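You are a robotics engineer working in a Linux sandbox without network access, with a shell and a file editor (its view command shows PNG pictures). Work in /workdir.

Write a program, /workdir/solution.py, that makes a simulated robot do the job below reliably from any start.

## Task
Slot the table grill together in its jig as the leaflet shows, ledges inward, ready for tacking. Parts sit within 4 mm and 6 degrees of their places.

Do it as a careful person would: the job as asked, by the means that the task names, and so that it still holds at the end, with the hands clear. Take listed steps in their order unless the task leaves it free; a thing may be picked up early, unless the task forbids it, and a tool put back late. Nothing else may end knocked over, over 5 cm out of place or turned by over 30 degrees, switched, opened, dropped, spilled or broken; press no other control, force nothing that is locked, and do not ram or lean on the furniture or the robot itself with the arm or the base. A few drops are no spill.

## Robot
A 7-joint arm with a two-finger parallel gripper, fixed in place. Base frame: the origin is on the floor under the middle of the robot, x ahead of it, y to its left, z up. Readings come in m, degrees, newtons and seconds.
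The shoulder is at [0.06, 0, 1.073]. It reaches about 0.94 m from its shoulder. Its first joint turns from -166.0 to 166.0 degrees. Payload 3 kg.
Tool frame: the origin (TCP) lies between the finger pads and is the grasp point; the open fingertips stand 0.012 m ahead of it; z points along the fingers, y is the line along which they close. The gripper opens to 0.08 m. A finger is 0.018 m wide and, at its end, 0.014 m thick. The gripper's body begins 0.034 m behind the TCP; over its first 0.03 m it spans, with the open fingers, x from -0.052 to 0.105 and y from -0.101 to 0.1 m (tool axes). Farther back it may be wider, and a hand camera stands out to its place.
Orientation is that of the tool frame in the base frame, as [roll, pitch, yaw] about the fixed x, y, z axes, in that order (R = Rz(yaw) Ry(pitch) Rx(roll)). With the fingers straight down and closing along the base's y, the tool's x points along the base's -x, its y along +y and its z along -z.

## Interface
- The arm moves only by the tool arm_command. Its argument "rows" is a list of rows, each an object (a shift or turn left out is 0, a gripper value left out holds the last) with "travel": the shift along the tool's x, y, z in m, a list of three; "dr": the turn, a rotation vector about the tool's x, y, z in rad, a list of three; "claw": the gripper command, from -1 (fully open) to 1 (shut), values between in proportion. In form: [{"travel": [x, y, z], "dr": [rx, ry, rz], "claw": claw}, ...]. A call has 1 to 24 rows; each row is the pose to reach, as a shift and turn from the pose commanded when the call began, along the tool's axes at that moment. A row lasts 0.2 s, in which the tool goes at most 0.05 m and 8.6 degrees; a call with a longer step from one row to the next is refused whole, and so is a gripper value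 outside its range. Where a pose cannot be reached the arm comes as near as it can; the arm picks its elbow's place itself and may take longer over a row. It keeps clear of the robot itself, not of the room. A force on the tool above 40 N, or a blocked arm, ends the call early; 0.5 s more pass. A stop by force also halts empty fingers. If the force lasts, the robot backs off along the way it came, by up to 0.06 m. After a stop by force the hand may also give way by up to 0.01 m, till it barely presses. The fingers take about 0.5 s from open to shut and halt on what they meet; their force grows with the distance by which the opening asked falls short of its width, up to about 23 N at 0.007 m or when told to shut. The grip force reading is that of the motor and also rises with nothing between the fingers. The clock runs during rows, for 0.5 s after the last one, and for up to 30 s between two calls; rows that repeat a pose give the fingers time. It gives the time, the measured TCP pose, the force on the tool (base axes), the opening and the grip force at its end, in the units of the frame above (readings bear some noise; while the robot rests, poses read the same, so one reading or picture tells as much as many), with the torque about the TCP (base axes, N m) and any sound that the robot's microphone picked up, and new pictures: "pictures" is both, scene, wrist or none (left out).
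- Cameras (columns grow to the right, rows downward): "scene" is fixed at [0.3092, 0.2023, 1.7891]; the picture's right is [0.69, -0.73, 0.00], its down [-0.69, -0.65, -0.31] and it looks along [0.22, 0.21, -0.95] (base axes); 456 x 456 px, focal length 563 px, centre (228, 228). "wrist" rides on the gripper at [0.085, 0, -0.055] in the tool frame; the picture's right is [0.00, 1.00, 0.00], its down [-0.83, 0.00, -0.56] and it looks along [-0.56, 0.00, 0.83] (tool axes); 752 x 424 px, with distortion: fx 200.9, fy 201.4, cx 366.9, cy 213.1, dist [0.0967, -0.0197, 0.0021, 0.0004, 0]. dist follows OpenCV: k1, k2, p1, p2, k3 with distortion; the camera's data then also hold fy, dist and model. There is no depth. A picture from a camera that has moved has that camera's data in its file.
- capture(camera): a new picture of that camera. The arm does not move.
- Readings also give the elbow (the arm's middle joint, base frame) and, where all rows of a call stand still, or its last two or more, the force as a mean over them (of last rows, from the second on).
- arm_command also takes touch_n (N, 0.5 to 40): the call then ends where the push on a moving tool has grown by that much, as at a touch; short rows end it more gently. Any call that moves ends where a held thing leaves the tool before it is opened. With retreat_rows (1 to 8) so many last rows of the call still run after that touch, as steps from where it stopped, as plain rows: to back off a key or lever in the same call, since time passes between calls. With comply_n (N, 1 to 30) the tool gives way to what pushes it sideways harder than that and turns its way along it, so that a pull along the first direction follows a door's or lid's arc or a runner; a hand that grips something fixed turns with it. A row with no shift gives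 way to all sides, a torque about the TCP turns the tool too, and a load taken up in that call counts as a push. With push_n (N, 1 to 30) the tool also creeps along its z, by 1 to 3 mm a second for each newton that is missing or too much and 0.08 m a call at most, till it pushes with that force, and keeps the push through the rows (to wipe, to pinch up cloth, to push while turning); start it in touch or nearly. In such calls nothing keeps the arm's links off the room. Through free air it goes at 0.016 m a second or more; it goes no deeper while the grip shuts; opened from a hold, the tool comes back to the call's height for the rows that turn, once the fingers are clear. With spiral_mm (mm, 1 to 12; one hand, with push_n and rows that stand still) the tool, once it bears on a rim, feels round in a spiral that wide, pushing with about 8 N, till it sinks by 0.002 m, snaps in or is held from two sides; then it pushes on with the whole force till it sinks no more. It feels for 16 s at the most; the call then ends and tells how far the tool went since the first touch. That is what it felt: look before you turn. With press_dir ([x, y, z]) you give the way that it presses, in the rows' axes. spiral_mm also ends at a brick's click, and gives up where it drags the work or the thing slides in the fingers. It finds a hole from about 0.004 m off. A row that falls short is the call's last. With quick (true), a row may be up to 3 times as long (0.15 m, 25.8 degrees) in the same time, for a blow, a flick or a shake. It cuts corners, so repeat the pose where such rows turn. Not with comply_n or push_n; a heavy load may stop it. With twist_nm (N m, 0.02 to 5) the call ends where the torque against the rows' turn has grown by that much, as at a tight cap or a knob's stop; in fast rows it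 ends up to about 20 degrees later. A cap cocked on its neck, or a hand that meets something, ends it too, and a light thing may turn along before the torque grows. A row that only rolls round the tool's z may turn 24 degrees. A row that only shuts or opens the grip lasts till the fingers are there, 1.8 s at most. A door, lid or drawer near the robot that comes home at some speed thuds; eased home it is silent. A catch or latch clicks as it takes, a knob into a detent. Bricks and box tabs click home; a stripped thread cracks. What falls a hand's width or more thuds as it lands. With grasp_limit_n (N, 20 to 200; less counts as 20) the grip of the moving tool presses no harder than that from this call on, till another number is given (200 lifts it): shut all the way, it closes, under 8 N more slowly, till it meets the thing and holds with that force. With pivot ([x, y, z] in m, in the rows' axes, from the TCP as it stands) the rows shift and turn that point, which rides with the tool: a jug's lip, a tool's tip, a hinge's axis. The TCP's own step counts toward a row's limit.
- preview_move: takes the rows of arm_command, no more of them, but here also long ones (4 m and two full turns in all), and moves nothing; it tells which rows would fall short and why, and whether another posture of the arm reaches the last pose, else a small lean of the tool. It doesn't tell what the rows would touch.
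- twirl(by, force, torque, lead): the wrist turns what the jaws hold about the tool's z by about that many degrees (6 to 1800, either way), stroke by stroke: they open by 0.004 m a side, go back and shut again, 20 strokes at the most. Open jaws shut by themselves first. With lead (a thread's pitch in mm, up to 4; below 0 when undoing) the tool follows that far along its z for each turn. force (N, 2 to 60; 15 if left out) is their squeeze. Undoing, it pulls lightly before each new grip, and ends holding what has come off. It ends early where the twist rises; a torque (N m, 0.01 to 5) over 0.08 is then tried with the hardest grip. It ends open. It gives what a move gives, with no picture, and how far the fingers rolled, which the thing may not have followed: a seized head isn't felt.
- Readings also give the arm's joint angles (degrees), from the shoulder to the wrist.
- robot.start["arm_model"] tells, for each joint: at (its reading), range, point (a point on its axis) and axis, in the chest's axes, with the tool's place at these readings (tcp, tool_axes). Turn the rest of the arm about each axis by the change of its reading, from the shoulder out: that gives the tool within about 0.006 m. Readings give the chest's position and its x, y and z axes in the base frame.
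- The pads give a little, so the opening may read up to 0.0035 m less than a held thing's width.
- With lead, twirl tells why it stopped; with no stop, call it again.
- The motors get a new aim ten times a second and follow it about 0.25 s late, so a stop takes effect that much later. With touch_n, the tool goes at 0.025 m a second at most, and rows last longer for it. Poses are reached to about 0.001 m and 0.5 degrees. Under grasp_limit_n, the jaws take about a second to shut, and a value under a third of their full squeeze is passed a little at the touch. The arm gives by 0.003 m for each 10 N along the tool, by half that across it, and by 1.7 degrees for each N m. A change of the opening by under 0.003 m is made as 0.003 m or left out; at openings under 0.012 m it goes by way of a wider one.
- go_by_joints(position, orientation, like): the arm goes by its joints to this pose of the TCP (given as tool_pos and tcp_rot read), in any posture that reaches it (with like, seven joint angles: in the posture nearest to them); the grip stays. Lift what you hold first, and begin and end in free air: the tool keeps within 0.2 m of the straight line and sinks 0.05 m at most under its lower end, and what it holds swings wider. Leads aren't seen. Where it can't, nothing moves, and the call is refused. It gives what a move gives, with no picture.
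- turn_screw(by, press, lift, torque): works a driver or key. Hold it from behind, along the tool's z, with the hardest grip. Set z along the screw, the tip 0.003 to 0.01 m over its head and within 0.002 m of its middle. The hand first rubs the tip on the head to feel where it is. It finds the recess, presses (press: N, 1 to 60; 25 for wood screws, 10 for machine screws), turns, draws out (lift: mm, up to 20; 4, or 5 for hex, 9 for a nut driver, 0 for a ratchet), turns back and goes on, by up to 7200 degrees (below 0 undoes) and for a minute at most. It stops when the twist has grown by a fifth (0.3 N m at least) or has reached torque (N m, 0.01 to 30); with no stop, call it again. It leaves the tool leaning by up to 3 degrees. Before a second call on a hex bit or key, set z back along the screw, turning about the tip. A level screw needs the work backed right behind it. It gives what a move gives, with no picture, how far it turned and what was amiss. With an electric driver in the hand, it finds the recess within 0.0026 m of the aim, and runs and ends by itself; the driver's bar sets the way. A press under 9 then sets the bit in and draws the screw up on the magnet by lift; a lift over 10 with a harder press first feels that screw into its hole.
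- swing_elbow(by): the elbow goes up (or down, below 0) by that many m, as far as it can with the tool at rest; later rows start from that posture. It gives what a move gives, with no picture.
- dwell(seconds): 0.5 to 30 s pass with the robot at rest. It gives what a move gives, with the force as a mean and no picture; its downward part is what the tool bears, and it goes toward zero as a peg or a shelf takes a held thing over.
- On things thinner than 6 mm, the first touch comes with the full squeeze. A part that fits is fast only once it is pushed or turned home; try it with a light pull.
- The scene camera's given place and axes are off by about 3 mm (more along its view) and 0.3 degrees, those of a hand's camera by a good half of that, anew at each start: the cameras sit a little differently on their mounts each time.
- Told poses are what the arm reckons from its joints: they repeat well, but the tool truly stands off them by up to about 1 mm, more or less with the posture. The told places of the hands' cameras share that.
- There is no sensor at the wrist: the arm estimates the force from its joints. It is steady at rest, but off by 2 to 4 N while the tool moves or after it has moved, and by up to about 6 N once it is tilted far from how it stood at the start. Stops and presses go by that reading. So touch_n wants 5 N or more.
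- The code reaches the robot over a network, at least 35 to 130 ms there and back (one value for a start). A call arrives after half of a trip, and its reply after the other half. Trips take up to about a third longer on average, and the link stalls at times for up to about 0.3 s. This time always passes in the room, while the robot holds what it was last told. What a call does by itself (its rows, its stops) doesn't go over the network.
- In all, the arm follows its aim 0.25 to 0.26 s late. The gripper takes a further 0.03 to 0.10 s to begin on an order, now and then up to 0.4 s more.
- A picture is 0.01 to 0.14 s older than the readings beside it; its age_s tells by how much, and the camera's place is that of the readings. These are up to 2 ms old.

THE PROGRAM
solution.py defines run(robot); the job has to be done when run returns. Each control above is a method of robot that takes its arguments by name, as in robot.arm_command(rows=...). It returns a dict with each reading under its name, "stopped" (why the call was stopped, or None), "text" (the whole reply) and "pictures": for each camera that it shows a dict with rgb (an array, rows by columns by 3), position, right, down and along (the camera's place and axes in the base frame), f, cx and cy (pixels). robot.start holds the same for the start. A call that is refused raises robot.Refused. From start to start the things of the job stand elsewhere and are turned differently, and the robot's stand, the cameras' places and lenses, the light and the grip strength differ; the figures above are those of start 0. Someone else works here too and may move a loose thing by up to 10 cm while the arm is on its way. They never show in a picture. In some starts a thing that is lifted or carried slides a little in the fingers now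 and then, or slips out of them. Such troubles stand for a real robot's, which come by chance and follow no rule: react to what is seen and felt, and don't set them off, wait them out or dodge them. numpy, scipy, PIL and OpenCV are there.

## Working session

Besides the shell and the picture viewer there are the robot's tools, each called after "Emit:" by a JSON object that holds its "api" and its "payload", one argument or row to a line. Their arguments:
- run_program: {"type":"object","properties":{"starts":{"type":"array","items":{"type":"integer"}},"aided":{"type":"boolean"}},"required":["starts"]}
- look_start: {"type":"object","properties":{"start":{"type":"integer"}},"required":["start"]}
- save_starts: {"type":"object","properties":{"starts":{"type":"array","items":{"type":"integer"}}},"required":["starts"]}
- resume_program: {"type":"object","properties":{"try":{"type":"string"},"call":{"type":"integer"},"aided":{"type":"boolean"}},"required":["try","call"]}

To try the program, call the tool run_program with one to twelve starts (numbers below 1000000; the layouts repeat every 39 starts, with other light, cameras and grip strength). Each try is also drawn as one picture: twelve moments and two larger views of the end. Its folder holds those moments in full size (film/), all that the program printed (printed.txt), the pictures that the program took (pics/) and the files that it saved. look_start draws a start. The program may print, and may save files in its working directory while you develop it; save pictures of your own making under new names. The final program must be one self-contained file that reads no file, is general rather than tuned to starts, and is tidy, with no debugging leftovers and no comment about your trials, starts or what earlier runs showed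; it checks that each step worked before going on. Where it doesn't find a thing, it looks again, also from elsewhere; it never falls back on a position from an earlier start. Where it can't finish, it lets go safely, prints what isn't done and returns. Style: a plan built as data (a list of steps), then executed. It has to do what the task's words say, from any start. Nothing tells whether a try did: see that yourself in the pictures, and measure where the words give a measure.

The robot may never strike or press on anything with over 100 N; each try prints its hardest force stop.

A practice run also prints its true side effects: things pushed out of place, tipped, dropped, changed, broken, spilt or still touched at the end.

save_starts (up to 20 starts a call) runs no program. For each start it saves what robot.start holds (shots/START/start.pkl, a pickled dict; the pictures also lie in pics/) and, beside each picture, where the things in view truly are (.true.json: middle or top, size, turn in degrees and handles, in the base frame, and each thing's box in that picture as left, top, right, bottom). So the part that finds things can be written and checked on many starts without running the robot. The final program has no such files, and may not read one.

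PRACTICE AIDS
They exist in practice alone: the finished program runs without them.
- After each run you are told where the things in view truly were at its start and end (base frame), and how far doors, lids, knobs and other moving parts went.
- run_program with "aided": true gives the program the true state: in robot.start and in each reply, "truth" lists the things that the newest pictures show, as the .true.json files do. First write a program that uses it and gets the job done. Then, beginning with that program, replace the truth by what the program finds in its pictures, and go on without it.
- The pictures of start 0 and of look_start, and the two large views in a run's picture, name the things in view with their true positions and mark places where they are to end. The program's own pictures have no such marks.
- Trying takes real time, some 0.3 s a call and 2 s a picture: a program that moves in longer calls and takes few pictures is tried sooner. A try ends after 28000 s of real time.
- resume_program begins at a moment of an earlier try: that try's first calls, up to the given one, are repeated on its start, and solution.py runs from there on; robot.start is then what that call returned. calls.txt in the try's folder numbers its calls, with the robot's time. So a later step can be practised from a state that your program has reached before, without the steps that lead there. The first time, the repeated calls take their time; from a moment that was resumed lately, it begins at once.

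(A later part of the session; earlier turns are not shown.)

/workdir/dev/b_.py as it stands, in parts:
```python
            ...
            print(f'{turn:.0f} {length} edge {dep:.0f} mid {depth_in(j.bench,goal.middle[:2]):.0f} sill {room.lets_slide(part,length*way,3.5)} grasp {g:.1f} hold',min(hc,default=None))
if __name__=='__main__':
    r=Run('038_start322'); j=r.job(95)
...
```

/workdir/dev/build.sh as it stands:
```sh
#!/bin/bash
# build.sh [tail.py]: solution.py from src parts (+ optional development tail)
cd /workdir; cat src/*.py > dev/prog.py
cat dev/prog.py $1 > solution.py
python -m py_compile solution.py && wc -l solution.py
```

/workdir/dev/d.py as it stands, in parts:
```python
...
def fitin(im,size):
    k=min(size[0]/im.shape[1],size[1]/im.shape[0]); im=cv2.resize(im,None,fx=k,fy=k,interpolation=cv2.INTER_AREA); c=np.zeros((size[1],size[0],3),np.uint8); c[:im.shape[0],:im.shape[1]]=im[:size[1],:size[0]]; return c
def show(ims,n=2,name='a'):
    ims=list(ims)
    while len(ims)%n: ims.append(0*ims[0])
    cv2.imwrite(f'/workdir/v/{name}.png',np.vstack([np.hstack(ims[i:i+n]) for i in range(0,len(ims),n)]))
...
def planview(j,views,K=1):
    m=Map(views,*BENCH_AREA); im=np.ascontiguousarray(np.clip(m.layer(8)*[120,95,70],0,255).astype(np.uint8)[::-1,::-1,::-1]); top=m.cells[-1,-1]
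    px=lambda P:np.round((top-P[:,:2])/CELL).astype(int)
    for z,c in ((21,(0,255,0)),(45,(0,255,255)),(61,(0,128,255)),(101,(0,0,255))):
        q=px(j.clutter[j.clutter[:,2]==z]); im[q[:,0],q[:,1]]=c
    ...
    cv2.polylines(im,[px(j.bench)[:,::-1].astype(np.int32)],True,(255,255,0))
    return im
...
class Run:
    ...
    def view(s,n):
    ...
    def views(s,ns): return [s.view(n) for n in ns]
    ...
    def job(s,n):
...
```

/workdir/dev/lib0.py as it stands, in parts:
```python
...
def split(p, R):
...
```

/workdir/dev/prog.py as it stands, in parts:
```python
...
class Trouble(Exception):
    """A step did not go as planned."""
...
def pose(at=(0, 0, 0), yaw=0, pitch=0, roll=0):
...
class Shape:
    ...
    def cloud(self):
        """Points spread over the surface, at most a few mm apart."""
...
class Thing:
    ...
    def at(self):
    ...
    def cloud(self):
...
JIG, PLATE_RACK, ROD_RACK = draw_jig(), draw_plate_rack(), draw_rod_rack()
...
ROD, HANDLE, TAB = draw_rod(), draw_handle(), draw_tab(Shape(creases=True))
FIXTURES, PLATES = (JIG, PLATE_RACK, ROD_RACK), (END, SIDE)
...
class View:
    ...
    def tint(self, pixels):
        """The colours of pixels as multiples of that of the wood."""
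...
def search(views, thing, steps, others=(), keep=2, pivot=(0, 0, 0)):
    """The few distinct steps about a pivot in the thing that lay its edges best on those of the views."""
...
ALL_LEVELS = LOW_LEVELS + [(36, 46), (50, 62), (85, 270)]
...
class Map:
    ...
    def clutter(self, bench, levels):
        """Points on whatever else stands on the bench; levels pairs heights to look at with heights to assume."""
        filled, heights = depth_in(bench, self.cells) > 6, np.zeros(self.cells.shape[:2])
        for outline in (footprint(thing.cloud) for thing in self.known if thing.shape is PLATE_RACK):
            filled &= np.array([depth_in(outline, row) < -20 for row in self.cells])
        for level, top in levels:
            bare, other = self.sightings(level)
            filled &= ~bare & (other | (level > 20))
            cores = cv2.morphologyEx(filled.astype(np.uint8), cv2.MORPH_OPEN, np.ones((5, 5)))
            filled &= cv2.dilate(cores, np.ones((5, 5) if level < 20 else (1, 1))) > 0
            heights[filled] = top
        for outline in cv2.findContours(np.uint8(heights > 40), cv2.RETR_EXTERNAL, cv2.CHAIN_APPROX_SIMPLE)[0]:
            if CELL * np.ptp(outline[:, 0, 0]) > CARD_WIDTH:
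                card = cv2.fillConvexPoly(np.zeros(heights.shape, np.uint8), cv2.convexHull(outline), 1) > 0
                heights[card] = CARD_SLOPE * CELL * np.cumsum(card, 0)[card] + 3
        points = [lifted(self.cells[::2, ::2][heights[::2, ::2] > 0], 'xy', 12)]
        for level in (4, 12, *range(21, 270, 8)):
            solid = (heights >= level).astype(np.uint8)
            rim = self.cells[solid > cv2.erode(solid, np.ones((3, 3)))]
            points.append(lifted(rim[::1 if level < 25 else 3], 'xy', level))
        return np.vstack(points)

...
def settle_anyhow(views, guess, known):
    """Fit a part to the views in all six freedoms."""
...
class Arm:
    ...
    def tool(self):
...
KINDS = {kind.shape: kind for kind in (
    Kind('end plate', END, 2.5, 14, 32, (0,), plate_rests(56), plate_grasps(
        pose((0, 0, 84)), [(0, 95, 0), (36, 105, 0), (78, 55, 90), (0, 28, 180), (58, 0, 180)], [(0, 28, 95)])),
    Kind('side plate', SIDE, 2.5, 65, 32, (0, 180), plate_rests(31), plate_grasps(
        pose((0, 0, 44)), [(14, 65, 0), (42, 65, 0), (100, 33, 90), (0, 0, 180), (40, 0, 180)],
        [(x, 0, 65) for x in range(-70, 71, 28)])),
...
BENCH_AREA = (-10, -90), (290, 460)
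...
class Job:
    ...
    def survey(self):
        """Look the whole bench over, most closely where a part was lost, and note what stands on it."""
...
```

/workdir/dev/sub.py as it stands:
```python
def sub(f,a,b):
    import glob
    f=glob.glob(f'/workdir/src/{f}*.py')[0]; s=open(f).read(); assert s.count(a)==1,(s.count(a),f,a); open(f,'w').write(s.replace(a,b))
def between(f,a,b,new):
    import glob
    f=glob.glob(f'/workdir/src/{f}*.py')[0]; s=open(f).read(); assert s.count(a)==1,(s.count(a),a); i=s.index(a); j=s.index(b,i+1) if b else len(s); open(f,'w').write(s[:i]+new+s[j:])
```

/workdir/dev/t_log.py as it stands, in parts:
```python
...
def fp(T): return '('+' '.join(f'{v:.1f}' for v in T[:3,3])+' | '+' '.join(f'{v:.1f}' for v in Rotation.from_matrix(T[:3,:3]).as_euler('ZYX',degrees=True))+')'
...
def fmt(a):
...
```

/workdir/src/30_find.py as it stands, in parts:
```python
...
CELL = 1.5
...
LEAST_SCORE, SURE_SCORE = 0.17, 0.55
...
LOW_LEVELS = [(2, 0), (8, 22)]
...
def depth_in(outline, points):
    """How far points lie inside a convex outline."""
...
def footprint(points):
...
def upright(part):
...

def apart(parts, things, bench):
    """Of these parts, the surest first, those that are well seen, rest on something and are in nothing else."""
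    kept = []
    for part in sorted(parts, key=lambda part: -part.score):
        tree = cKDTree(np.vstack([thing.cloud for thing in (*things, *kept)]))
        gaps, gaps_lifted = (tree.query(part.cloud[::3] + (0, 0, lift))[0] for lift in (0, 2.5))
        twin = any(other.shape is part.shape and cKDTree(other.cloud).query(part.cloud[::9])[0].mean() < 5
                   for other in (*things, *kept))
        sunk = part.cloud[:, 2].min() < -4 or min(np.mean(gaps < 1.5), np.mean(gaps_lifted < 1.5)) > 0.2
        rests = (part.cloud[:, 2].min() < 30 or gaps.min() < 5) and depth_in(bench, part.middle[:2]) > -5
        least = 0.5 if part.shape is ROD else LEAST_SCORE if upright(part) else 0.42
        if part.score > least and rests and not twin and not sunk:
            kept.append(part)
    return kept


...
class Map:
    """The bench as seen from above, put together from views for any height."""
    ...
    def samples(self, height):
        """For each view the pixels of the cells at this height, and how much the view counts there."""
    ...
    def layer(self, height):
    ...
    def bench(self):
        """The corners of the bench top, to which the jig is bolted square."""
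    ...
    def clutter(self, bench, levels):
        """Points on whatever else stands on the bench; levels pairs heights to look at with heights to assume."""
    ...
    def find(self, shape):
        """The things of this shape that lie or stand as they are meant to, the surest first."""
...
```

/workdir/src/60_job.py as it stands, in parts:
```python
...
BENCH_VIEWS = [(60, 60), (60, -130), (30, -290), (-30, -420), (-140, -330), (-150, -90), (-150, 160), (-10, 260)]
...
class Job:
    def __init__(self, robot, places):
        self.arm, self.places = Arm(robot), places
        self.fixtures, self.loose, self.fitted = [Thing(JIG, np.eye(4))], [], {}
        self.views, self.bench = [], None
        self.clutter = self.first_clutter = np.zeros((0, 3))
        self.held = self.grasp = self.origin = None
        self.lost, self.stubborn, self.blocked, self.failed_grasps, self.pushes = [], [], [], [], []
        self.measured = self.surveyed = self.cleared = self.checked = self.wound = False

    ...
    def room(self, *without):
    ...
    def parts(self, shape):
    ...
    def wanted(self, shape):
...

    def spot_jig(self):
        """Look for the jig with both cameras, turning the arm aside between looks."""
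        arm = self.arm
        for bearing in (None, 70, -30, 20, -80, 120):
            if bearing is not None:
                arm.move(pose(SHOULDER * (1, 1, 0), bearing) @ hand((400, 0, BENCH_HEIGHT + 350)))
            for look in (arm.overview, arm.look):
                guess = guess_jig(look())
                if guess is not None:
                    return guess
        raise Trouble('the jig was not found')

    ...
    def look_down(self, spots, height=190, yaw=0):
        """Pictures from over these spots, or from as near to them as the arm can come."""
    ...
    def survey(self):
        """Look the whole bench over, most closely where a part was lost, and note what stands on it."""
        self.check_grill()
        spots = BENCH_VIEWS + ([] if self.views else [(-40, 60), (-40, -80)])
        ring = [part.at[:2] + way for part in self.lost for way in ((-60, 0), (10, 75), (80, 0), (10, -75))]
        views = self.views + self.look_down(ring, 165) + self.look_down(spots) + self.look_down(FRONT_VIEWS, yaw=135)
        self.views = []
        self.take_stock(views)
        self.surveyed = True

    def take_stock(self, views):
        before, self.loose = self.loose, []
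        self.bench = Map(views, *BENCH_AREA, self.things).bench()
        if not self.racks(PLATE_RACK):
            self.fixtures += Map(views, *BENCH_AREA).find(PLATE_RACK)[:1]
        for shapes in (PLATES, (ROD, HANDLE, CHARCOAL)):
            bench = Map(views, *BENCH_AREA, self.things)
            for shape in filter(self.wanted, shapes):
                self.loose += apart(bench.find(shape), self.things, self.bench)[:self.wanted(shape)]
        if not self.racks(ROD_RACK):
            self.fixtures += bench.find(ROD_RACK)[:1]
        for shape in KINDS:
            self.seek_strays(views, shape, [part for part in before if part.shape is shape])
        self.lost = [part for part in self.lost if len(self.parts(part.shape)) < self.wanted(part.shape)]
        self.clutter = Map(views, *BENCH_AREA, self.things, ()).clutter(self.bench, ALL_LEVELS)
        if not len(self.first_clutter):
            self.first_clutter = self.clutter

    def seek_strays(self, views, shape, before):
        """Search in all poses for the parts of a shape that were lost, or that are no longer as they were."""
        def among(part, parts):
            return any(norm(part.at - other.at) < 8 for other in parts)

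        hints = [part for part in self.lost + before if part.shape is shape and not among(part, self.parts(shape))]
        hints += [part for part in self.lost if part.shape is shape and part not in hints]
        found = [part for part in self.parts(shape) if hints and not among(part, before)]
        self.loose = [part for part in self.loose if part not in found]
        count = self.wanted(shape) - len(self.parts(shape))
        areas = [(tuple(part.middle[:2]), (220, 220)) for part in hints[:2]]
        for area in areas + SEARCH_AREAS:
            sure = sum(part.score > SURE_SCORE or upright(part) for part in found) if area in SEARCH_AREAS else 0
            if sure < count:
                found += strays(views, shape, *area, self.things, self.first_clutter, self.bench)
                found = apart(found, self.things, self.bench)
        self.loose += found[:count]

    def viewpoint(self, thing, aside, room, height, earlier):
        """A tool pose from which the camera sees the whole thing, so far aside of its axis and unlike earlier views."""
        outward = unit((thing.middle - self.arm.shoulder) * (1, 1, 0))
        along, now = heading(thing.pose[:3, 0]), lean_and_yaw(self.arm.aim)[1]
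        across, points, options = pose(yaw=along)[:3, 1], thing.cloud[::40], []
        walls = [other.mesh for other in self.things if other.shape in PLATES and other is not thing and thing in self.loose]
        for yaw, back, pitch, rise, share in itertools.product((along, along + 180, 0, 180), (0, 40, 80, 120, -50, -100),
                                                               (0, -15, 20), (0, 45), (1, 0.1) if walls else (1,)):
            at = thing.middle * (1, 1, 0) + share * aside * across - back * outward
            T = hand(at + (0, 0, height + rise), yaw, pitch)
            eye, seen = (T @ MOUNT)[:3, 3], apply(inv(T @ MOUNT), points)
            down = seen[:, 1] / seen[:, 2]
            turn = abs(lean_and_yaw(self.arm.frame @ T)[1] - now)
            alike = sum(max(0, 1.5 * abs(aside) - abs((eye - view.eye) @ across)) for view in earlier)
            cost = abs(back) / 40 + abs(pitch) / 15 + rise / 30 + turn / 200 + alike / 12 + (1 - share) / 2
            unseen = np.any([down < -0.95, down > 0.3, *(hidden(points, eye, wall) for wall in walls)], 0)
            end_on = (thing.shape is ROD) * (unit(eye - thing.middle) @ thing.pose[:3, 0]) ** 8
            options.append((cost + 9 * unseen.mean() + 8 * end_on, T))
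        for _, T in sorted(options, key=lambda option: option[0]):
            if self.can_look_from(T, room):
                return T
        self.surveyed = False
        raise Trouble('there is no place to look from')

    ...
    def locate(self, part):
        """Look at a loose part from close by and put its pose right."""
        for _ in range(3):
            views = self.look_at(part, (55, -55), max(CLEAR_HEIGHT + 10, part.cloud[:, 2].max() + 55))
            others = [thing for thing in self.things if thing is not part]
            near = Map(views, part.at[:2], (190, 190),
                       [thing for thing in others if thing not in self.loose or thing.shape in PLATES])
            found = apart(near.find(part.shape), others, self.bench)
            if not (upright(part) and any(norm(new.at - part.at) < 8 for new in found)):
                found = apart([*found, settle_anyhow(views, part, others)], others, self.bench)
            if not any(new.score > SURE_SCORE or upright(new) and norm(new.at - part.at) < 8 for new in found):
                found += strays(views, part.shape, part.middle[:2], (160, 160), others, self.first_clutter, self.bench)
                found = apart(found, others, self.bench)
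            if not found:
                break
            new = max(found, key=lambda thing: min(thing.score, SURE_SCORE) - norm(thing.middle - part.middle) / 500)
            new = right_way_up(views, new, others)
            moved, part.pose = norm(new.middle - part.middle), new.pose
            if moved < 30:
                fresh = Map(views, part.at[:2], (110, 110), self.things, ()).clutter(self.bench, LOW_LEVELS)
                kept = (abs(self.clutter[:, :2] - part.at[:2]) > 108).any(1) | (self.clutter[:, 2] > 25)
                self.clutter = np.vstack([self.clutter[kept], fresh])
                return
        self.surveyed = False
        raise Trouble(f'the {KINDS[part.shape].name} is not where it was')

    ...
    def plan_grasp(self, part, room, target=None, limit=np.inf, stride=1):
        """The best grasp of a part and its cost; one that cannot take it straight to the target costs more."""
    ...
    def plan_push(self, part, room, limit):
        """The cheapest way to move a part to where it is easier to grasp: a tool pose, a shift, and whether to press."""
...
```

```bash
cd /workdir/dev; grep -n "look" ../runs/045_start475/log.txt | awk '$2>555 && $2<640' | cut -c1-150; cat > c_.py <<'E'
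from d import *
r=Run('045_start475')
ns=[i for i,x in enumerate(r.raw) if 'locate' in x['stack'] and r.view(i).tool[1,3]<-300 and x['t']>555]
print(ns)
ims=[]
for a in (0,6):
    vs=r.views(ns[a:a+2]); j=r.job(ns[a+2])
    rod=[t for t in j.loose if t.shape is ROD][0]
    m=Map(vs,rod.at[:2],(130,70))
    im=np.clip(m.layer(20)*[120,95,70],0,255).astype(np.uint8)[:,:,::-1].transpose(1,0,2)
    K=5; im=np.ascontiguousarray(cv2.resize(im,None,fx=K,fy=K,interpolation=cv2.INTER_CUBIC))
    low=m.cells[0,0]
    for p in j.clutter[(j.clutter[:,2]==21)|(j.clutter[:,2]==12)]:
        q=((p[:2]-low)/CELL+0.5)*K; cv2.circle(im,(int(q[0]),int(q[1])),2 if p[2]>20 else 1,(0,255,0),-1)
    ims+=[fitin(im,(880,480)),fitin(vs[0].rgb[:,:,::-1],(880,480))]
show(ims)
E
python c_.py
```

```text
543: 557.4 c249     look 62 tool(35.3 28.2 141.5 | -0.0 -0.1 0.2) gap 9.1
559: 565.3 c255   look 63 tool(-0.5 27.8 170.5 | -0.0 0.0 0.2) gap 80.1
567: 570.9 c257    look 64 tool(-101.4 -354.5 145.1 | -0.0 -0.0 0.2) gap 80.1
569: 573.7 c259    look 65 tool(-101.1 -464.9 145.2 | -0.0 0.0 0.2) gap 80.1
584: 596.5 c265    look 66 tool(-98.9 -355.3 145.2 | -0.2 0.4 0.3) gap 80.1
586: 599.4 c267    look 67 tool(-98.9 -464.6 144.9 | -0.1 0.1 0.1) gap 80.1
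602: 630.6 c273    look 68 tool(-99.5 -355.1 145.8 | 0.1 0.1 0.3) gap 80.1
604: 633.4 c275    look 69 tool(-98.9 -465.3 144.9 | 0.1 0.1 0.3) gap 80.1
[64, 65, 66, 67, 68, 69, 70, 71, 72, 73, 74, 75, 76, 77, 78, 79, 80, 81, 82, 83, 84, 85, 86, 87, 88, 89, 90, 91, 92, 93, 94, 95, 96, 97, 98, 99, 100, 101, 102, 103]
```

View /workdir/v/a.png

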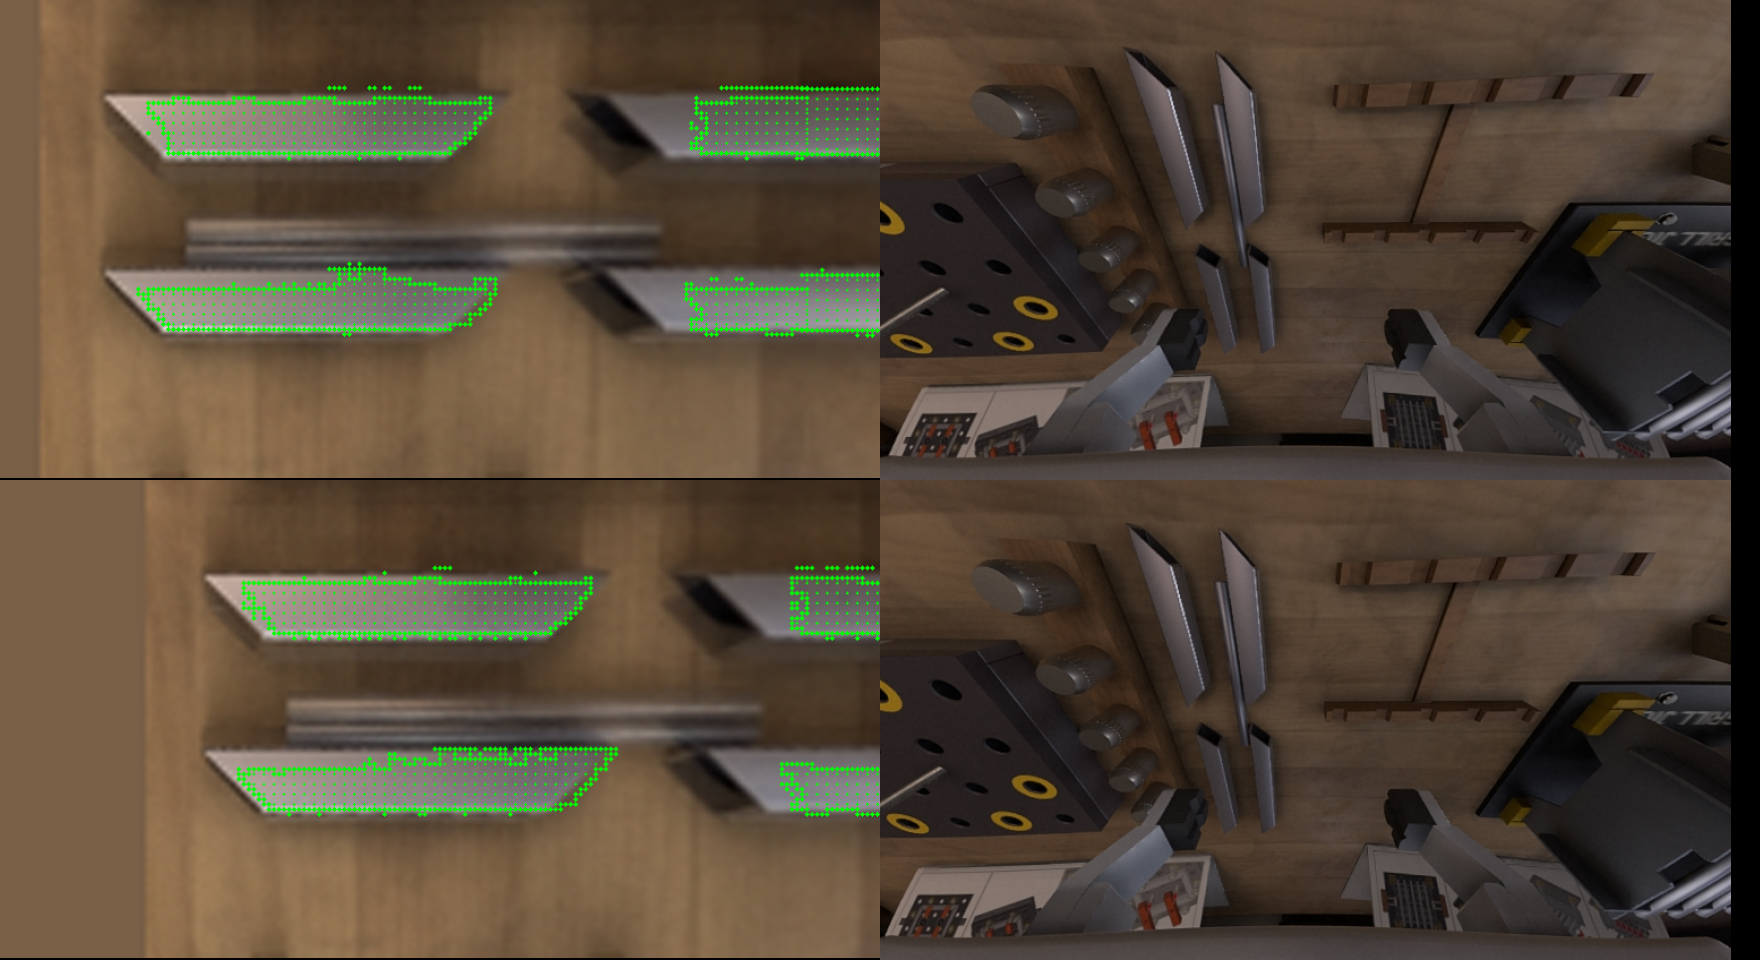

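```bash
cd /workdir/dev; cat > e_.py <<'E'
from d import *
def sightings(self,height):
    bare = other = False
    for view, pixels, weight in self.samples(height):
        wood = cv2.remap(view.bare, pixels, None, cv2.INTER_NEAREST) > 0
        wood &= view.tint(pixels).max(2) > DARK
        bare, other = bare | wood & (weight > 0.002), other | ~wood & (weight > 0.0002)
    return bare, other
DARK=0.2
def heights_of(self,bench,new):
    filled, heights = depth_in(bench, self.cells) > 6, np.zeros(self.cells.shape[:2])
    for outline in (footprint(thing.cloud) for thing in self.known if thing.shape is PLATE_RACK):
        filled &= np.array([depth_in(outline, row) < -20 for row in self.cells])
    free=filled.copy()
    for level, top in LOW_LEVELS:
        bare, other = sightings(self,level) if new else self.sightings(level)
        filled &= ~bare & (other | (level > 20))
        cores = cv2.morphologyEx(filled.astype(np.uint8), cv2.MORPH_OPEN, np.ones((5, 5)))
        filled &= cv2.dilate(cores, np.ones((5, 5) if level < 20 else (1, 1))) > 0
        heights[filled] = top
    if new:
        bare, other = sightings(self,19)
        tops=np.uint8(free&~bare&other)
        tops=cv2.morphologyEx(tops, cv2.MORPH_OPEN, np.ones((2, 2)))>0
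        grown=ndimage.binary_dilation(heights>0,np.ones((3,3)),10,tops)
        heights[grown&(heights==0)]=21
    return heights
def pic(r,ns,part,j,half=(110,110),K=4):
    vs=r.views(ns); m=Map(vs,part.at[:2],half,j.things,())
    im=np.clip(Map(vs,part.at[:2],half).layer(19)*[120,95,70],0,255).astype(np.uint8)[:,:,::-1]
    im=np.ascontiguousarray(cv2.resize(im,None,fx=K,fy=K,interpolation=cv2.INTER_CUBIC))
    a,b=heights_of(m,j.bench,0),heights_of(m,j.bench,1)
    for h,c in ((b,(0,0,255)),(a,(0,255,0))):
        big=cv2.resize(np.uint8(h>0),None,fx=K,fy=K,interpolation=cv2.INTER_NEAREST)
        cv2.drawContours(im,cv2.findContours(big,cv2.RETR_LIST,cv2.CHAIN_APPROX_NONE)[0],-1,c,1)
    near=cKDTree(part.cloud[:,:2]).query(m.cells)[0]<25
    return im[::-1,::-1],int(((b>0)&(a==0)&near).sum())
def pairs(r):
    ns=[i for i,x in enumerate(r.raw) if 'locate' in x['stack']]
    for a in range(0,len(ns)-1,2):
        n=ns[a]
        if n+2>=len(r.raw): continue
        j=r.job(n+1)
        mid=(r.view(n).tool[:2,3]+r.view(n+1).tool[:2,3])/2
        j2=r.job(n+2)
        part=min(j.loose,key=lambda t:norm(t.at[:2]-mid))
        if part.shape in PLATES: continue
        same=[t for t in j2.loose if t.shape is part.shape and norm(t.at-part.at)<25]
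        if same: part.pose=same[0].pose
        yield [n,n+1],part,j
if __name__=='__main__':
    out=[]
    for name in sys.argv[1:]:
        r=Run(name); last=None
        for ns,part,j in pairs(r):
            if last is not None and norm(part.at-last)<5: continue
            last=part.at
            im,c=pic(r,ns,part,j); im=np.ascontiguousarray(im); cv2.putText(im,f'{name} {ns[0]} {c}',(5,20),0,0.6,(255,255,255)); out.append((c,im))
    out.sort(key=lambda o:-o[0]); print([o[0] for o in out])
    show([fitin(o[1],(470,470)) for o in out[:12]],4)
E
time python e_.py 045_start475 043_start414 045_start468 045_start472 045_start477
```

```text
[677, 641, 614, 575, 461, 458, 438, 392, 388, 339, 299, 268, 229, 218, 106, 11, 10, 5, 0, 0, 0, 0, 0, 0, 0, 0, 0, 0, 0, 0, 0, 0, 0, 0, 0, 0, 0, 0, 0, 0, 0, 0, 0, 0, 0, 0, 0, 0, 0, 0, 0, 0, 0, 0, 0, 0, 0, 0, 0, 0, 0, 0, 0, 0, 0, 0]
real	0m14.675s
user	0m14.328s
sys	0m0.573s
```

View /workdir/v/a.png

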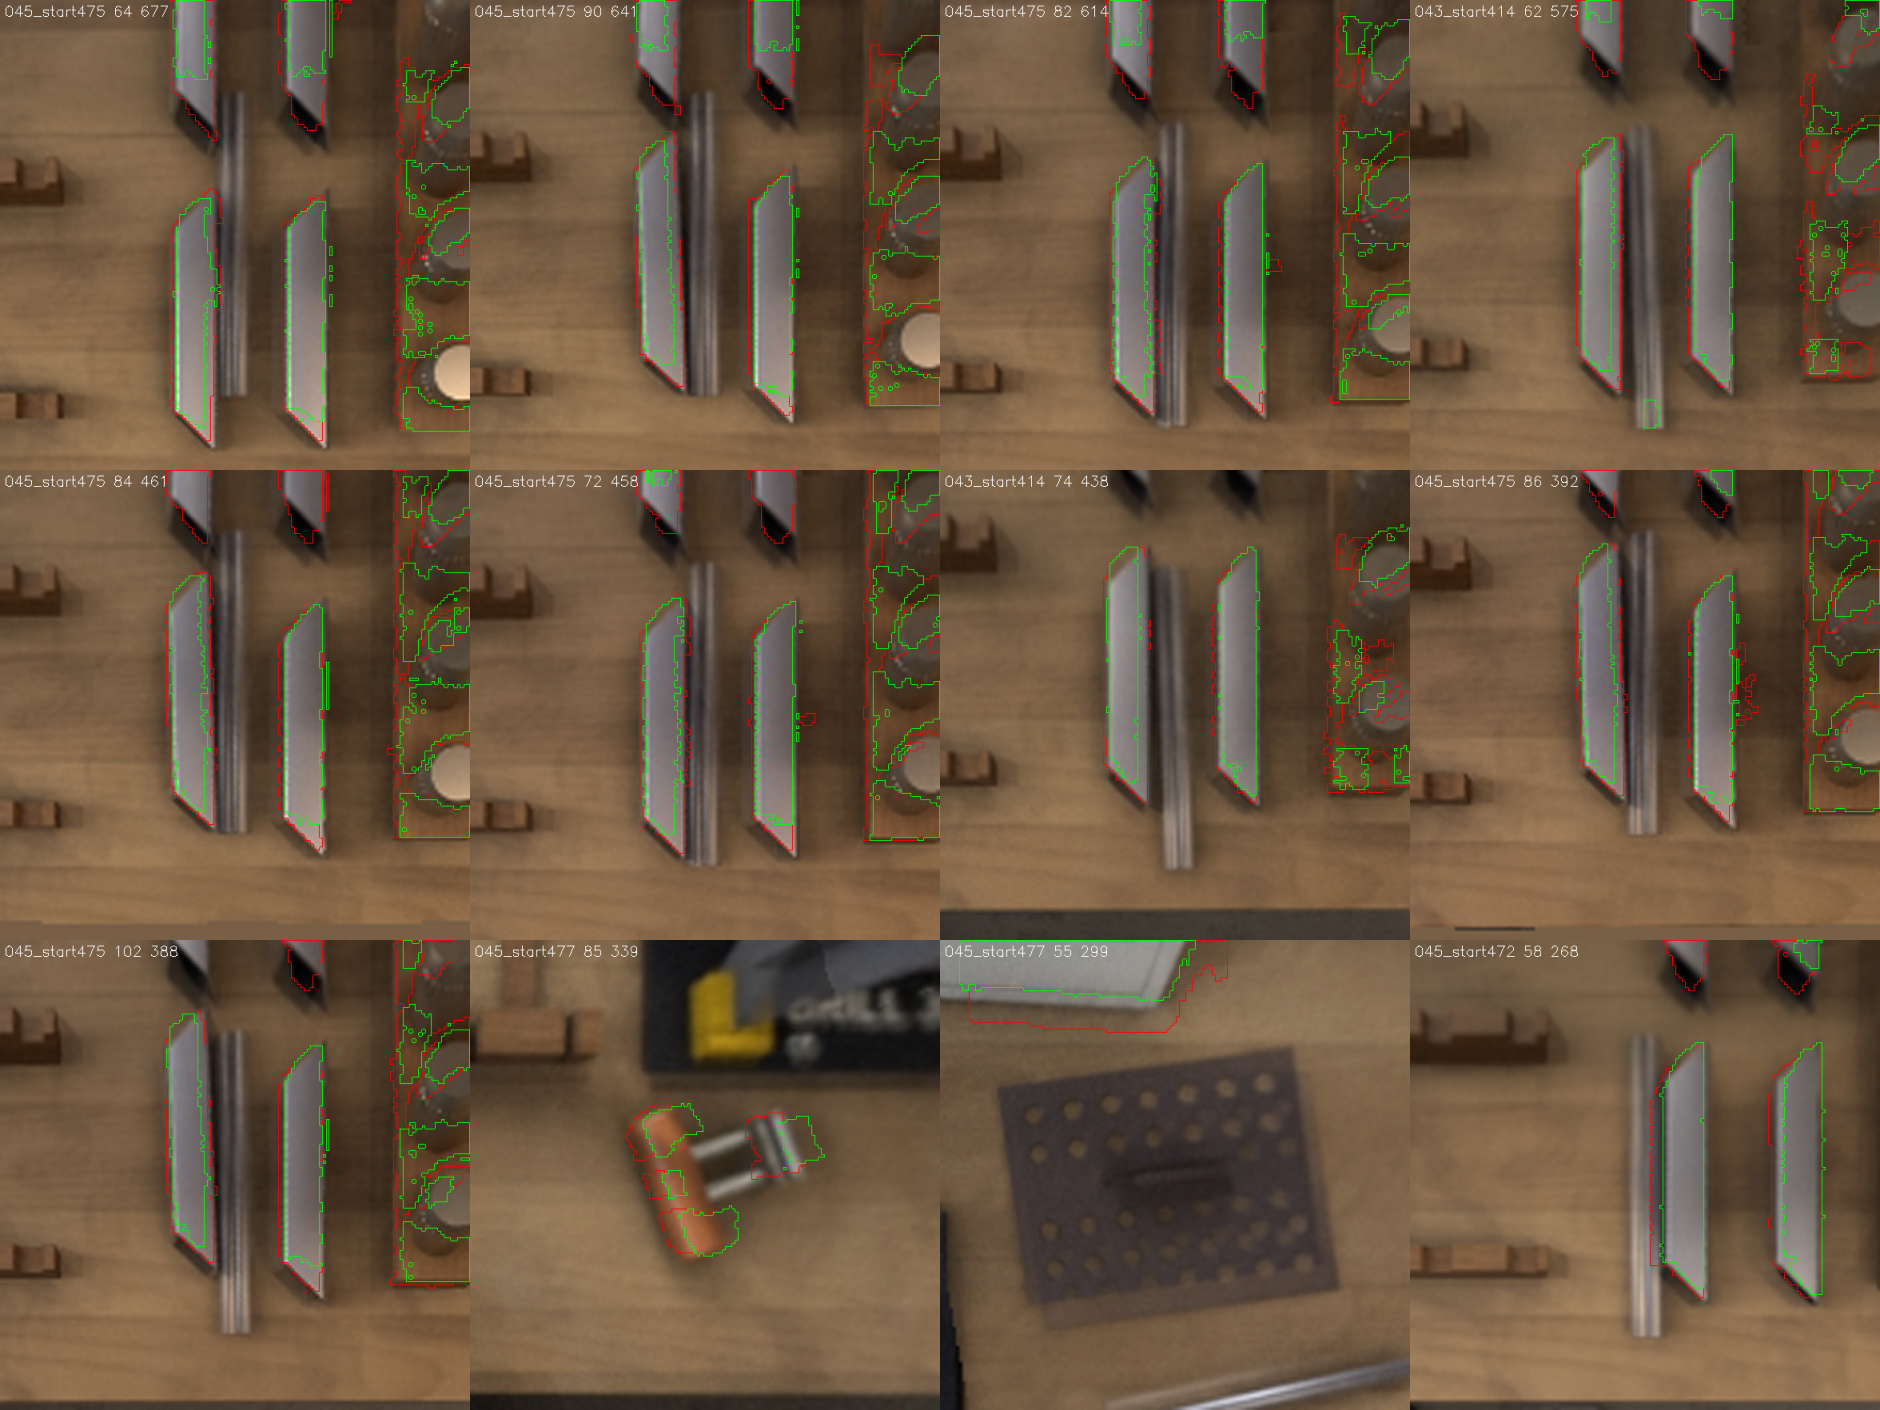

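```bash
cd /workdir/dev; cp prog.py prog_old.py; cat > a_.py <<'E'
from sub import *
sub('30',"""            wood = cv2.remap(view.bare, pixels, None, cv2.INTER_NEAREST) > 0
""","""            wood = (cv2.remap(view.bare, pixels, None, cv2.INTER_NEAREST) > 0) & (view.tint(pixels).max(2) > 0.2)
""")
sub('30',"""        for level, top in levels:
            bare, other = self.sightings(level)
""","""        bare, other = self.sightings(19)
        tops = ndimage.binary_opening(filled & ~bare & other, np.ones((2, 2)))
        for level, top in levels:
            bare, other = self.sightings(level)
""")
sub('30',"""            heights[filled] = top
""","""            heights[filled] = top
        heights[ndimage.binary_dilation(heights > 0, np.ones((3, 3)), 6, tops) & (heights == 0)] = 22
""")
E
python a_.py; cd ..; dev/build.sh dev/t_log.py; cd dev; cat > c_.py <<'E'
from d import *
import prog_old
ims=[]
for name in ('045_start475','045_start477','045_start470'):
    r=Run(name); vs=r.survey(); n=[i for i,x in enumerate(r.raw) if 'locate' in x['stack']][0]
    j=r.job(n); old=j.clutter
    ims.append(planview(j,vs))
    j.clutter=Map(vs,*BENCH_AREA,j.things,()).clutter(j.bench,ALL_LEVELS)
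    ims.append(planview(j,vs)); print(len(old),len(j.clutter))
show([fitin(i,(920,580)) for i in ims])
E
python c_.py
cd ..; grep -h " strays " runs/0[234]*/log.txt | python -c "
import sys,re,collections
from scipy.spatial.transform import Rotation as R
import numpy as np
out=collections.defaultdict(list)
for l in sys.stdin:
    m=re.search(r'strays (\w+) (\(.*?\)|\[.*?\]) \[\w+\(([-\d. ]+)\|([-\d. ]+)\)s([\d.]+)',l)
    if m:
        sq=abs(R.from_euler('ZYX',list(map(float,m[4].split())),degrees=True).as_matrix()[2]).max()>0.99
        out[m[1],sq].append((float(m[5]),tuple(int(float(v)) for v in m[3].split())))
for k,v in out.items(): print(k,[x for x in sorted(set(v)) if 0.2<x[0]<0.45])
"
```

```text
2423 solution.py
20546 24669
17943 20181
15888 18224
('ROD', np.True_) [(0.21, (-247, -95, 124)), (0.21, (-246, -77, 125)), (0.21, (-246, -76, 125)), (0.21, (-246, -74, 124)), (0.21, (-246, -74, 125)), (0.21, (-245, -92, 125)), (0.21, (-245, -92, 126)), (0.21, (-245, -67, 126)), (0.21, (-245, -60, 125)), (0.21, (-244, -47, 135)), (0.21, (-18, -109, 7)), (0.22, (-245, -93, 126)), (0.22, (-243, -94, 126)), (0.23, (-246, 124, 123)), (0.23, (-243, -124, 132)), (0.25, (-242, 160, 145)), (0.26, (-243, 144, 135)), (0.26, (-242, -39, 136)), (0.26, (-101, -162, 30)), (0.27, (-242, 166, 145)), (0.28, (-244, 134, 138)), (0.28, (-244, 140, 139)), (0.28, (-243, 143, 145)), (0.28, (-243, 149, 145)), (0.29, (-243, 145, 139))]
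('END', np.True_) []
('ROD', np.False_) [(0.22, (-36, -506, 119)), (0.26, (-242, 145, 152)), (0.4, (-45, -21, 46))]
('END', np.False_) [(0.26, (-286, 232, 42)), (0.28, (-285, 243, 32)), (0.29, (114, 277, 162)), (0.36, (110, 305, 166)), (0.37, (-229, 393, 109)), (0.43, (-202, 317, 103))]
('HANDLE', np.False_) [(0.22, (-254, 185, 95)), (0.22, (-170, -414, 117)), (0.22, (-169, -413, 118)), (0.28, (-207, 162, 90)), (0.28, (-176, -400, 96)), (0.29, (-93, 8, 67)), (0.31, (-254, 281, 122)), (0.33, (-78, 16, 28)), (0.34, (-249, 262, 138)), (0.34, (-98, 4, 24)), (0.34, (-78, 36, 58)), (0.35, (-188, 91, 7)), (0.35, (-127, -38, 0)), (0.35, (-100, 4, 24)), (0.39, (-133, 65, 31)), (0.42, (-100, 4, 25)), (0.44, (-106, -88, 7))]
('SIDE', np.True_) [(0.21, (55, 242, 30)), (0.22, (55, 242, 30))]
('CHARCOAL', np.True_) []
('SIDE', np.False_) [(0.35, (173, 171, 158))]
('HANDLE', np.True_) [(0.32, (-192, 104, 25)), (0.38, (-199, 0, 6)), (0.38, (-161, -123, 1)), (0.38, (-139, 0, 1)), (0.39, (-199, -1, 6)), (0.39, (-199, 0, 6)), (0.39, (-198, 0, 25)), (0.39, (-133, 63, 26)), (0.39, (-125, 73, 26)), (0.4, (-199, -1, 6)), (0.4, (-199, 0, 6)), (0.41, (-199, 0, 6)), (0.44, (-219, 239, 0))]
```

View /workdir/v/a.png

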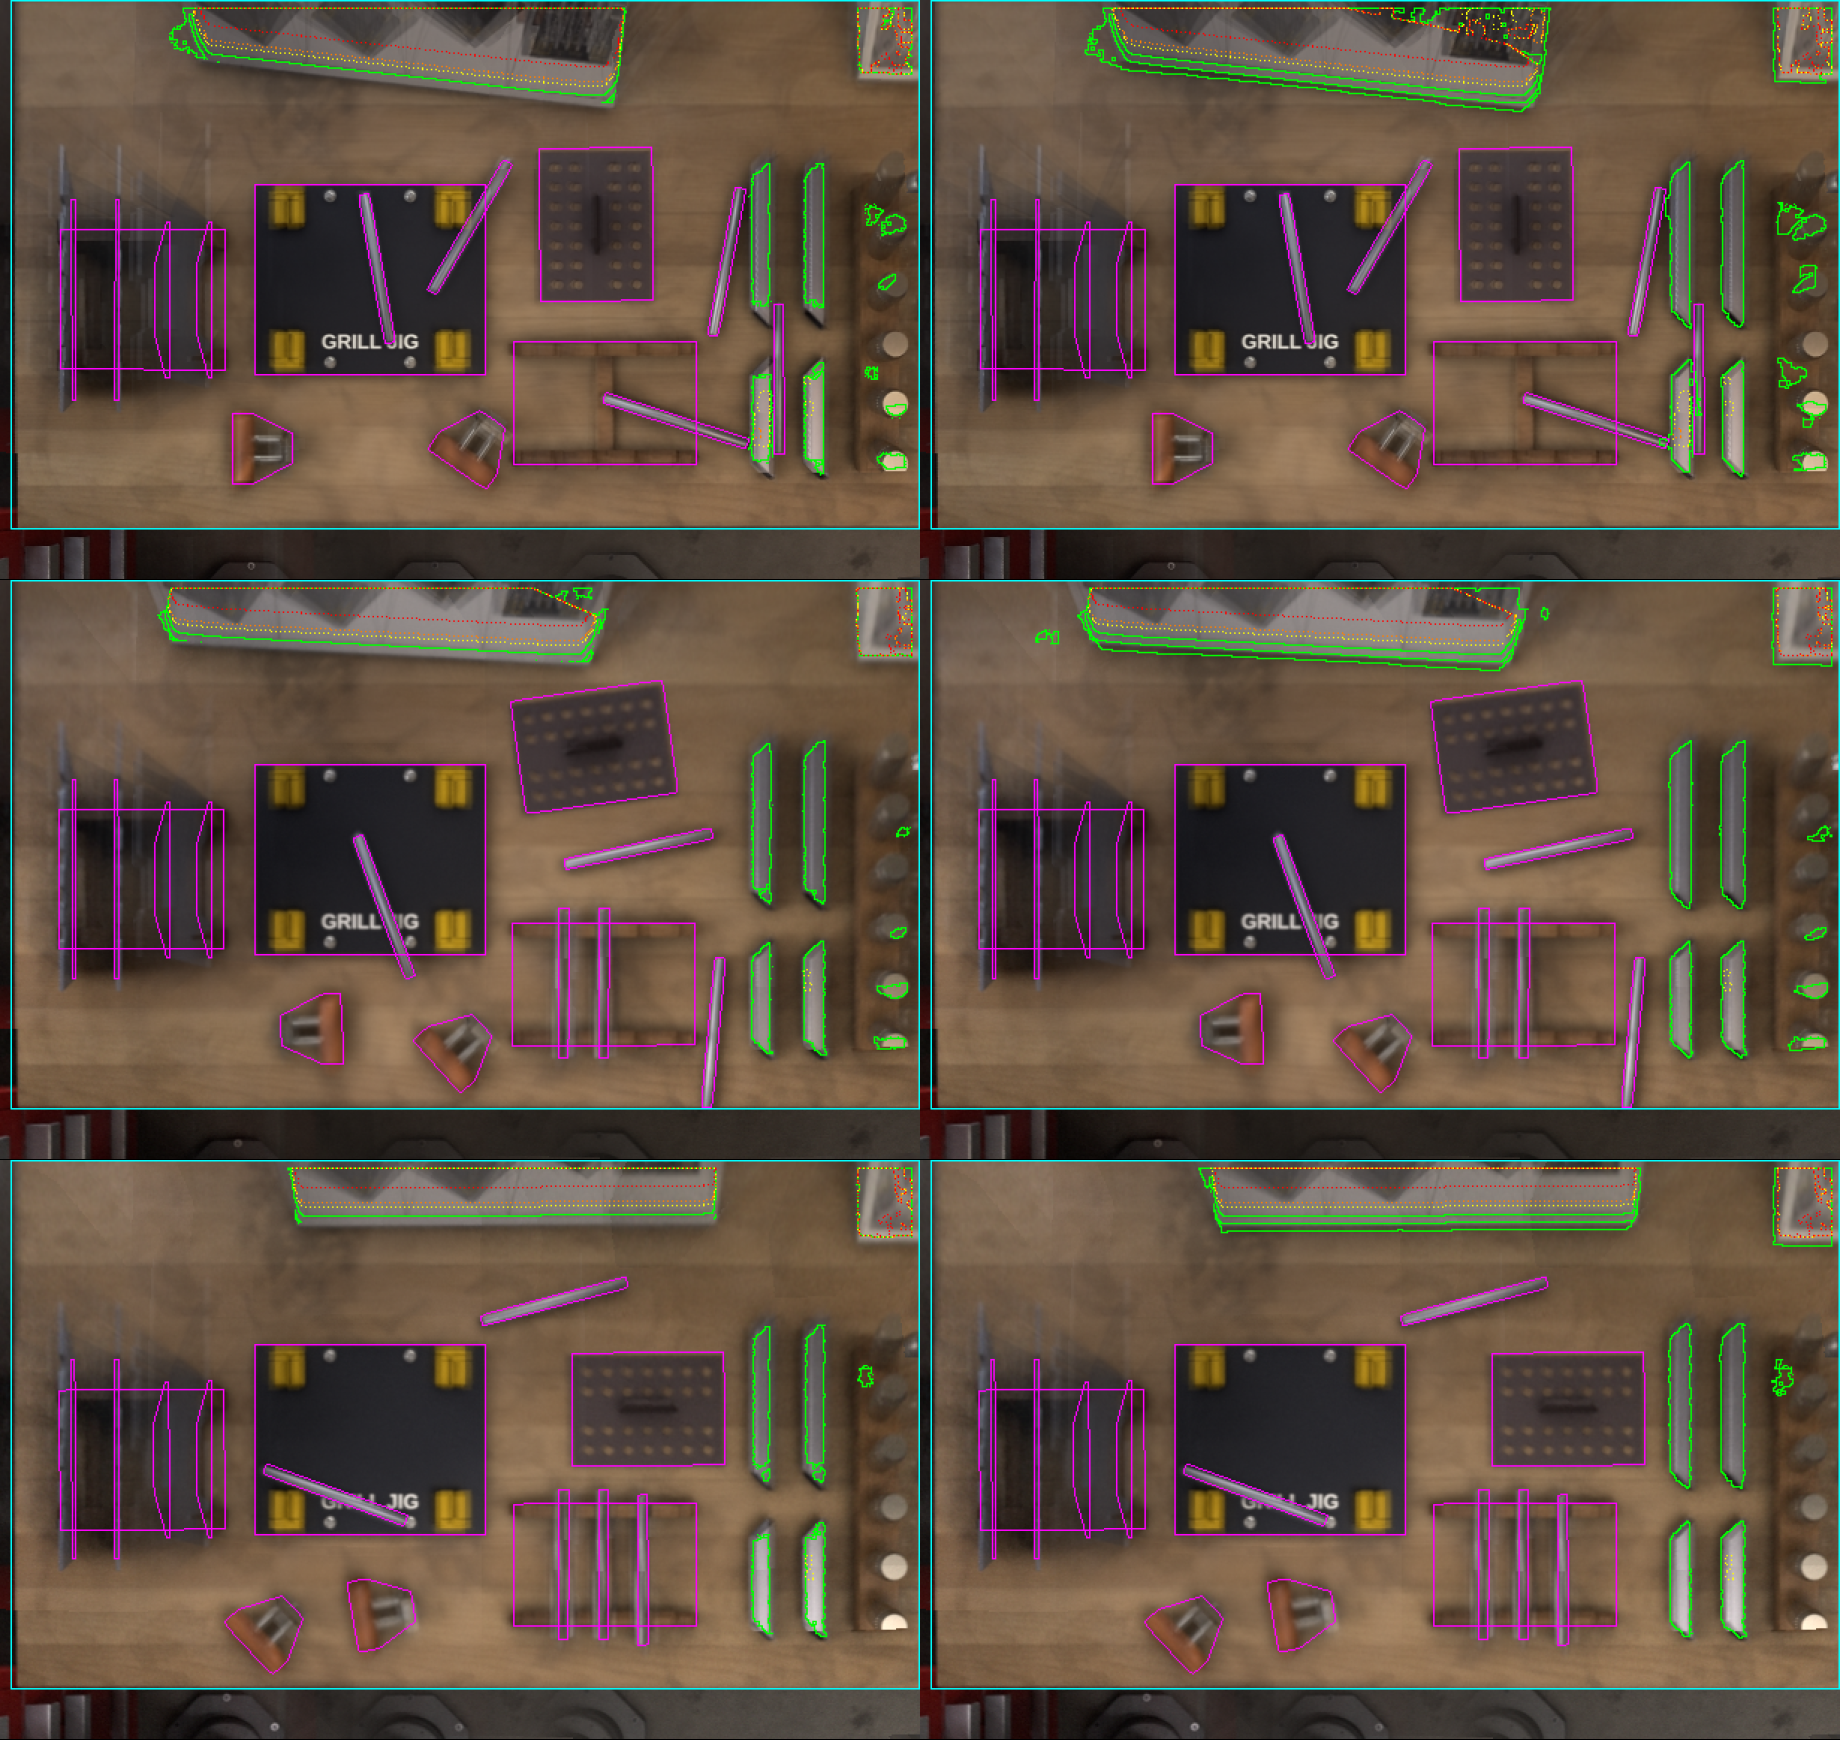

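```bash
cd /workdir/dev; cat > a_.py <<'E'
from sub import *
sub('30',"def apart(parts, things, bench):","def apart(parts, things, bench, lenience=0):")
sub('30',"""        least = 0.5 if part.shape is ROD else LEAST_SCORE if upright(part) else 0.42
""","""        square = abs(part.pose[2, :3]).max() > 0.99
        least = 0.5 if part.shape is ROD else LEAST_SCORE if upright(part) else 0.28 if square else 0.42 - lenience
""")
sub('60',"""        self.views, self.bench = [], None
""","""        self.views, self.bench, self.vain_searches = [], None, 0
""")
sub('60',"""    def spot_jig(self):
""","""    def missing(self, shape):
        return self.wanted(shape) - len(self.parts(shape))

    def sift(self, parts, things):
        \"\"\"The credible ones of these parts; each search that was in vain lowers the bar a little.\"\"\"
        return apart(parts, things, self.bench, min(0.05 * self.vain_searches, 0.14))

    def spot_jig(self):
""")
sub('60',"""        self.views = []
        self.take_stock(views)
        self.surveyed = True
""","""        if (count := self.vain_searches) and any(map(self.missing, KINDS)):
            views += self.look_down(BENCH_VIEWS + 45 * pose(yaw=100 * count)[:2, 0], 165, 45 * (count % 3 + 1))
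        self.views = []
        self.take_stock(views)
        self.vain_searches += any(map(self.missing, KINDS))
        self.surveyed = True
""")
sub('60',"self.loose += apart(bench.find(shape), self.things, self.bench)[:self.wanted(shape)]","self.loose += self.sift(bench.find(shape), self.things)[:self.wanted(shape)]")
sub('60',"if len(self.parts(part.shape)) < self.wanted(part.shape)]","if self.missing(part.shape)]")
sub('60',"count = self.wanted(shape) - len(self.parts(shape))","count = self.missing(shape)")
sub('60',"found = apart(found, self.things, self.bench)","found = self.sift(found, self.things)")
sub('60',"found = apart(near.find(part.shape), others, self.bench)","found = self.sift(near.find(part.shape), others)")
sub('60',"found = apart([*found, settle_anyhow(views, part, others)], others, self.bench)","found = self.sift([*found, settle_anyhow(views, part, others)], others)")
sub('60',"found = apart(found, others, self.bench)","found = self.sift(found, others)")
sub('60',"""        self.surveyed = False
        raise Trouble(f'the {KINDS[part.shape].name} is not where it was')""","""        self.surveyed, self.vain_searches = False, self.vain_searches + 1
        raise Trouble(f'the {KINDS[part.shape].name} is not where it was')""")
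E
python a_.py; cd ..; dev/build.sh dev/t_log.py; grep -n "apart(" src/*.py; cd dev; cat > c_.py <<'E'
from d import *
for name,ns in (('045_start475',(64,72,82,84,86,90)),('043_start414',(62,64,74)),('045_start472',(58,))):
  r=Run(name)
  for n in ns:
    j=r.job(n+1); vs=r.views([n,n+1])
    part=min([t for t in j.loose if t.shape is ROD],key=lambda t:t.at[1])
    it=iter([vs]*5); j.look_at=lambda *a:next(it); j.first_clutter=r.raw[n]['first_clutter']
    sv=r.survey(); jj=r.job([i for i,x in enumerate(r.raw) if 'locate' in x['stack']][0]); j.clutter=Map(sv,*BENCH_AREA,jj.things,()).clutter(j.bench,ALL_LEVELS)
    j.locate(part); room=j.room(part); g,c=j.plan_grasp(part,room)
    p=j.plan_push(part,room,c) if c>7 else None
    print(name,n,fmt(part),g and fp(part.pose@g.pose),g and g.opening,round(c,1),p and (fp(p[0]),p[1],p[2]))
E
time python c_.py
```

```text
2434 solution.py
src/30_find.py:174:def apart(parts, things, bench, lenience=0):
src/60_job.py:60:        return apart(parts, things, self.bench, min(0.05 * self.vain_searches, 0.14))
045_start475 64 ROD(-98.7 -410.3 5.8 | -0.0 0.6 0.0)s0.00 (-61.0 -410.4 14.7 | 180.0 -10.6 180.0) 22 6.3 None
045_start475 72 ROD(-127.6 -410.9 5.8 | 0.1 0.5 -0.0)s0.00 (-65.9 -410.8 14.5 | -179.9 -10.5 180.0) 22 9.4 None
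045_start475 82 ROD(-127.7 -410.7 5.8 | -0.1 -0.5 0.0)s0.00 (-60.1 -410.9 15.7 | 179.9 -9.5 -180.0) 22 8.9 None
045_start475 84 ROD(-112.7 -410.7 6.0 | 0.4 0.7 0.0)s0.00 None None inf None
045_start475 86 ROD(-126.2 -411.2 5.7 | 0.1 -0.2 -0.0)s0.00 (-201.9 -411.4 15.8 | -179.9 20.2 -180.0) 22 11.5 None
045_start475 90 ROD(-110.4 -411.5 6.0 | 0.7 0.8 0.0)s0.00 None None inf None
043_start414 62 ROD(-140.5 -413.0 6.9 | 1.9 -1.5 0.0)s0.00 (-212.6 -415.4 14.6 | -178.1 1.5 -180.0) 22 9.5 ('(-229.5 -415.9 14.0 | -178.1 0.0 -180.0)', array([14.99,  0.49,  0.  ]), False)
043_start414 64 ROD(-125.3 -412.4 6.2 | 2.1 -0.9 -0.0)s0.00 (-63.9 -410.1 16.5 | -177.9 -9.1 -180.0) 22 6.1 None
043_start414 74 ROD(-153.8 -413.6 6.3 | 1.8 -1.0 0.0)s0.00 (-213.9 -415.5 13.2 | -178.2 1.0 180.0) 22 7.5 None
045_start472 58 ROD(-142.0 -371.5 6.8 | 0.7 -1.2 -0.0)s0.00 (-214.1 -372.4 13.3 | -179.3 1.2 -180.0) 22 9.1 None
real	2m4.854s
user	2m10.956s
sys	0m5.777s
```

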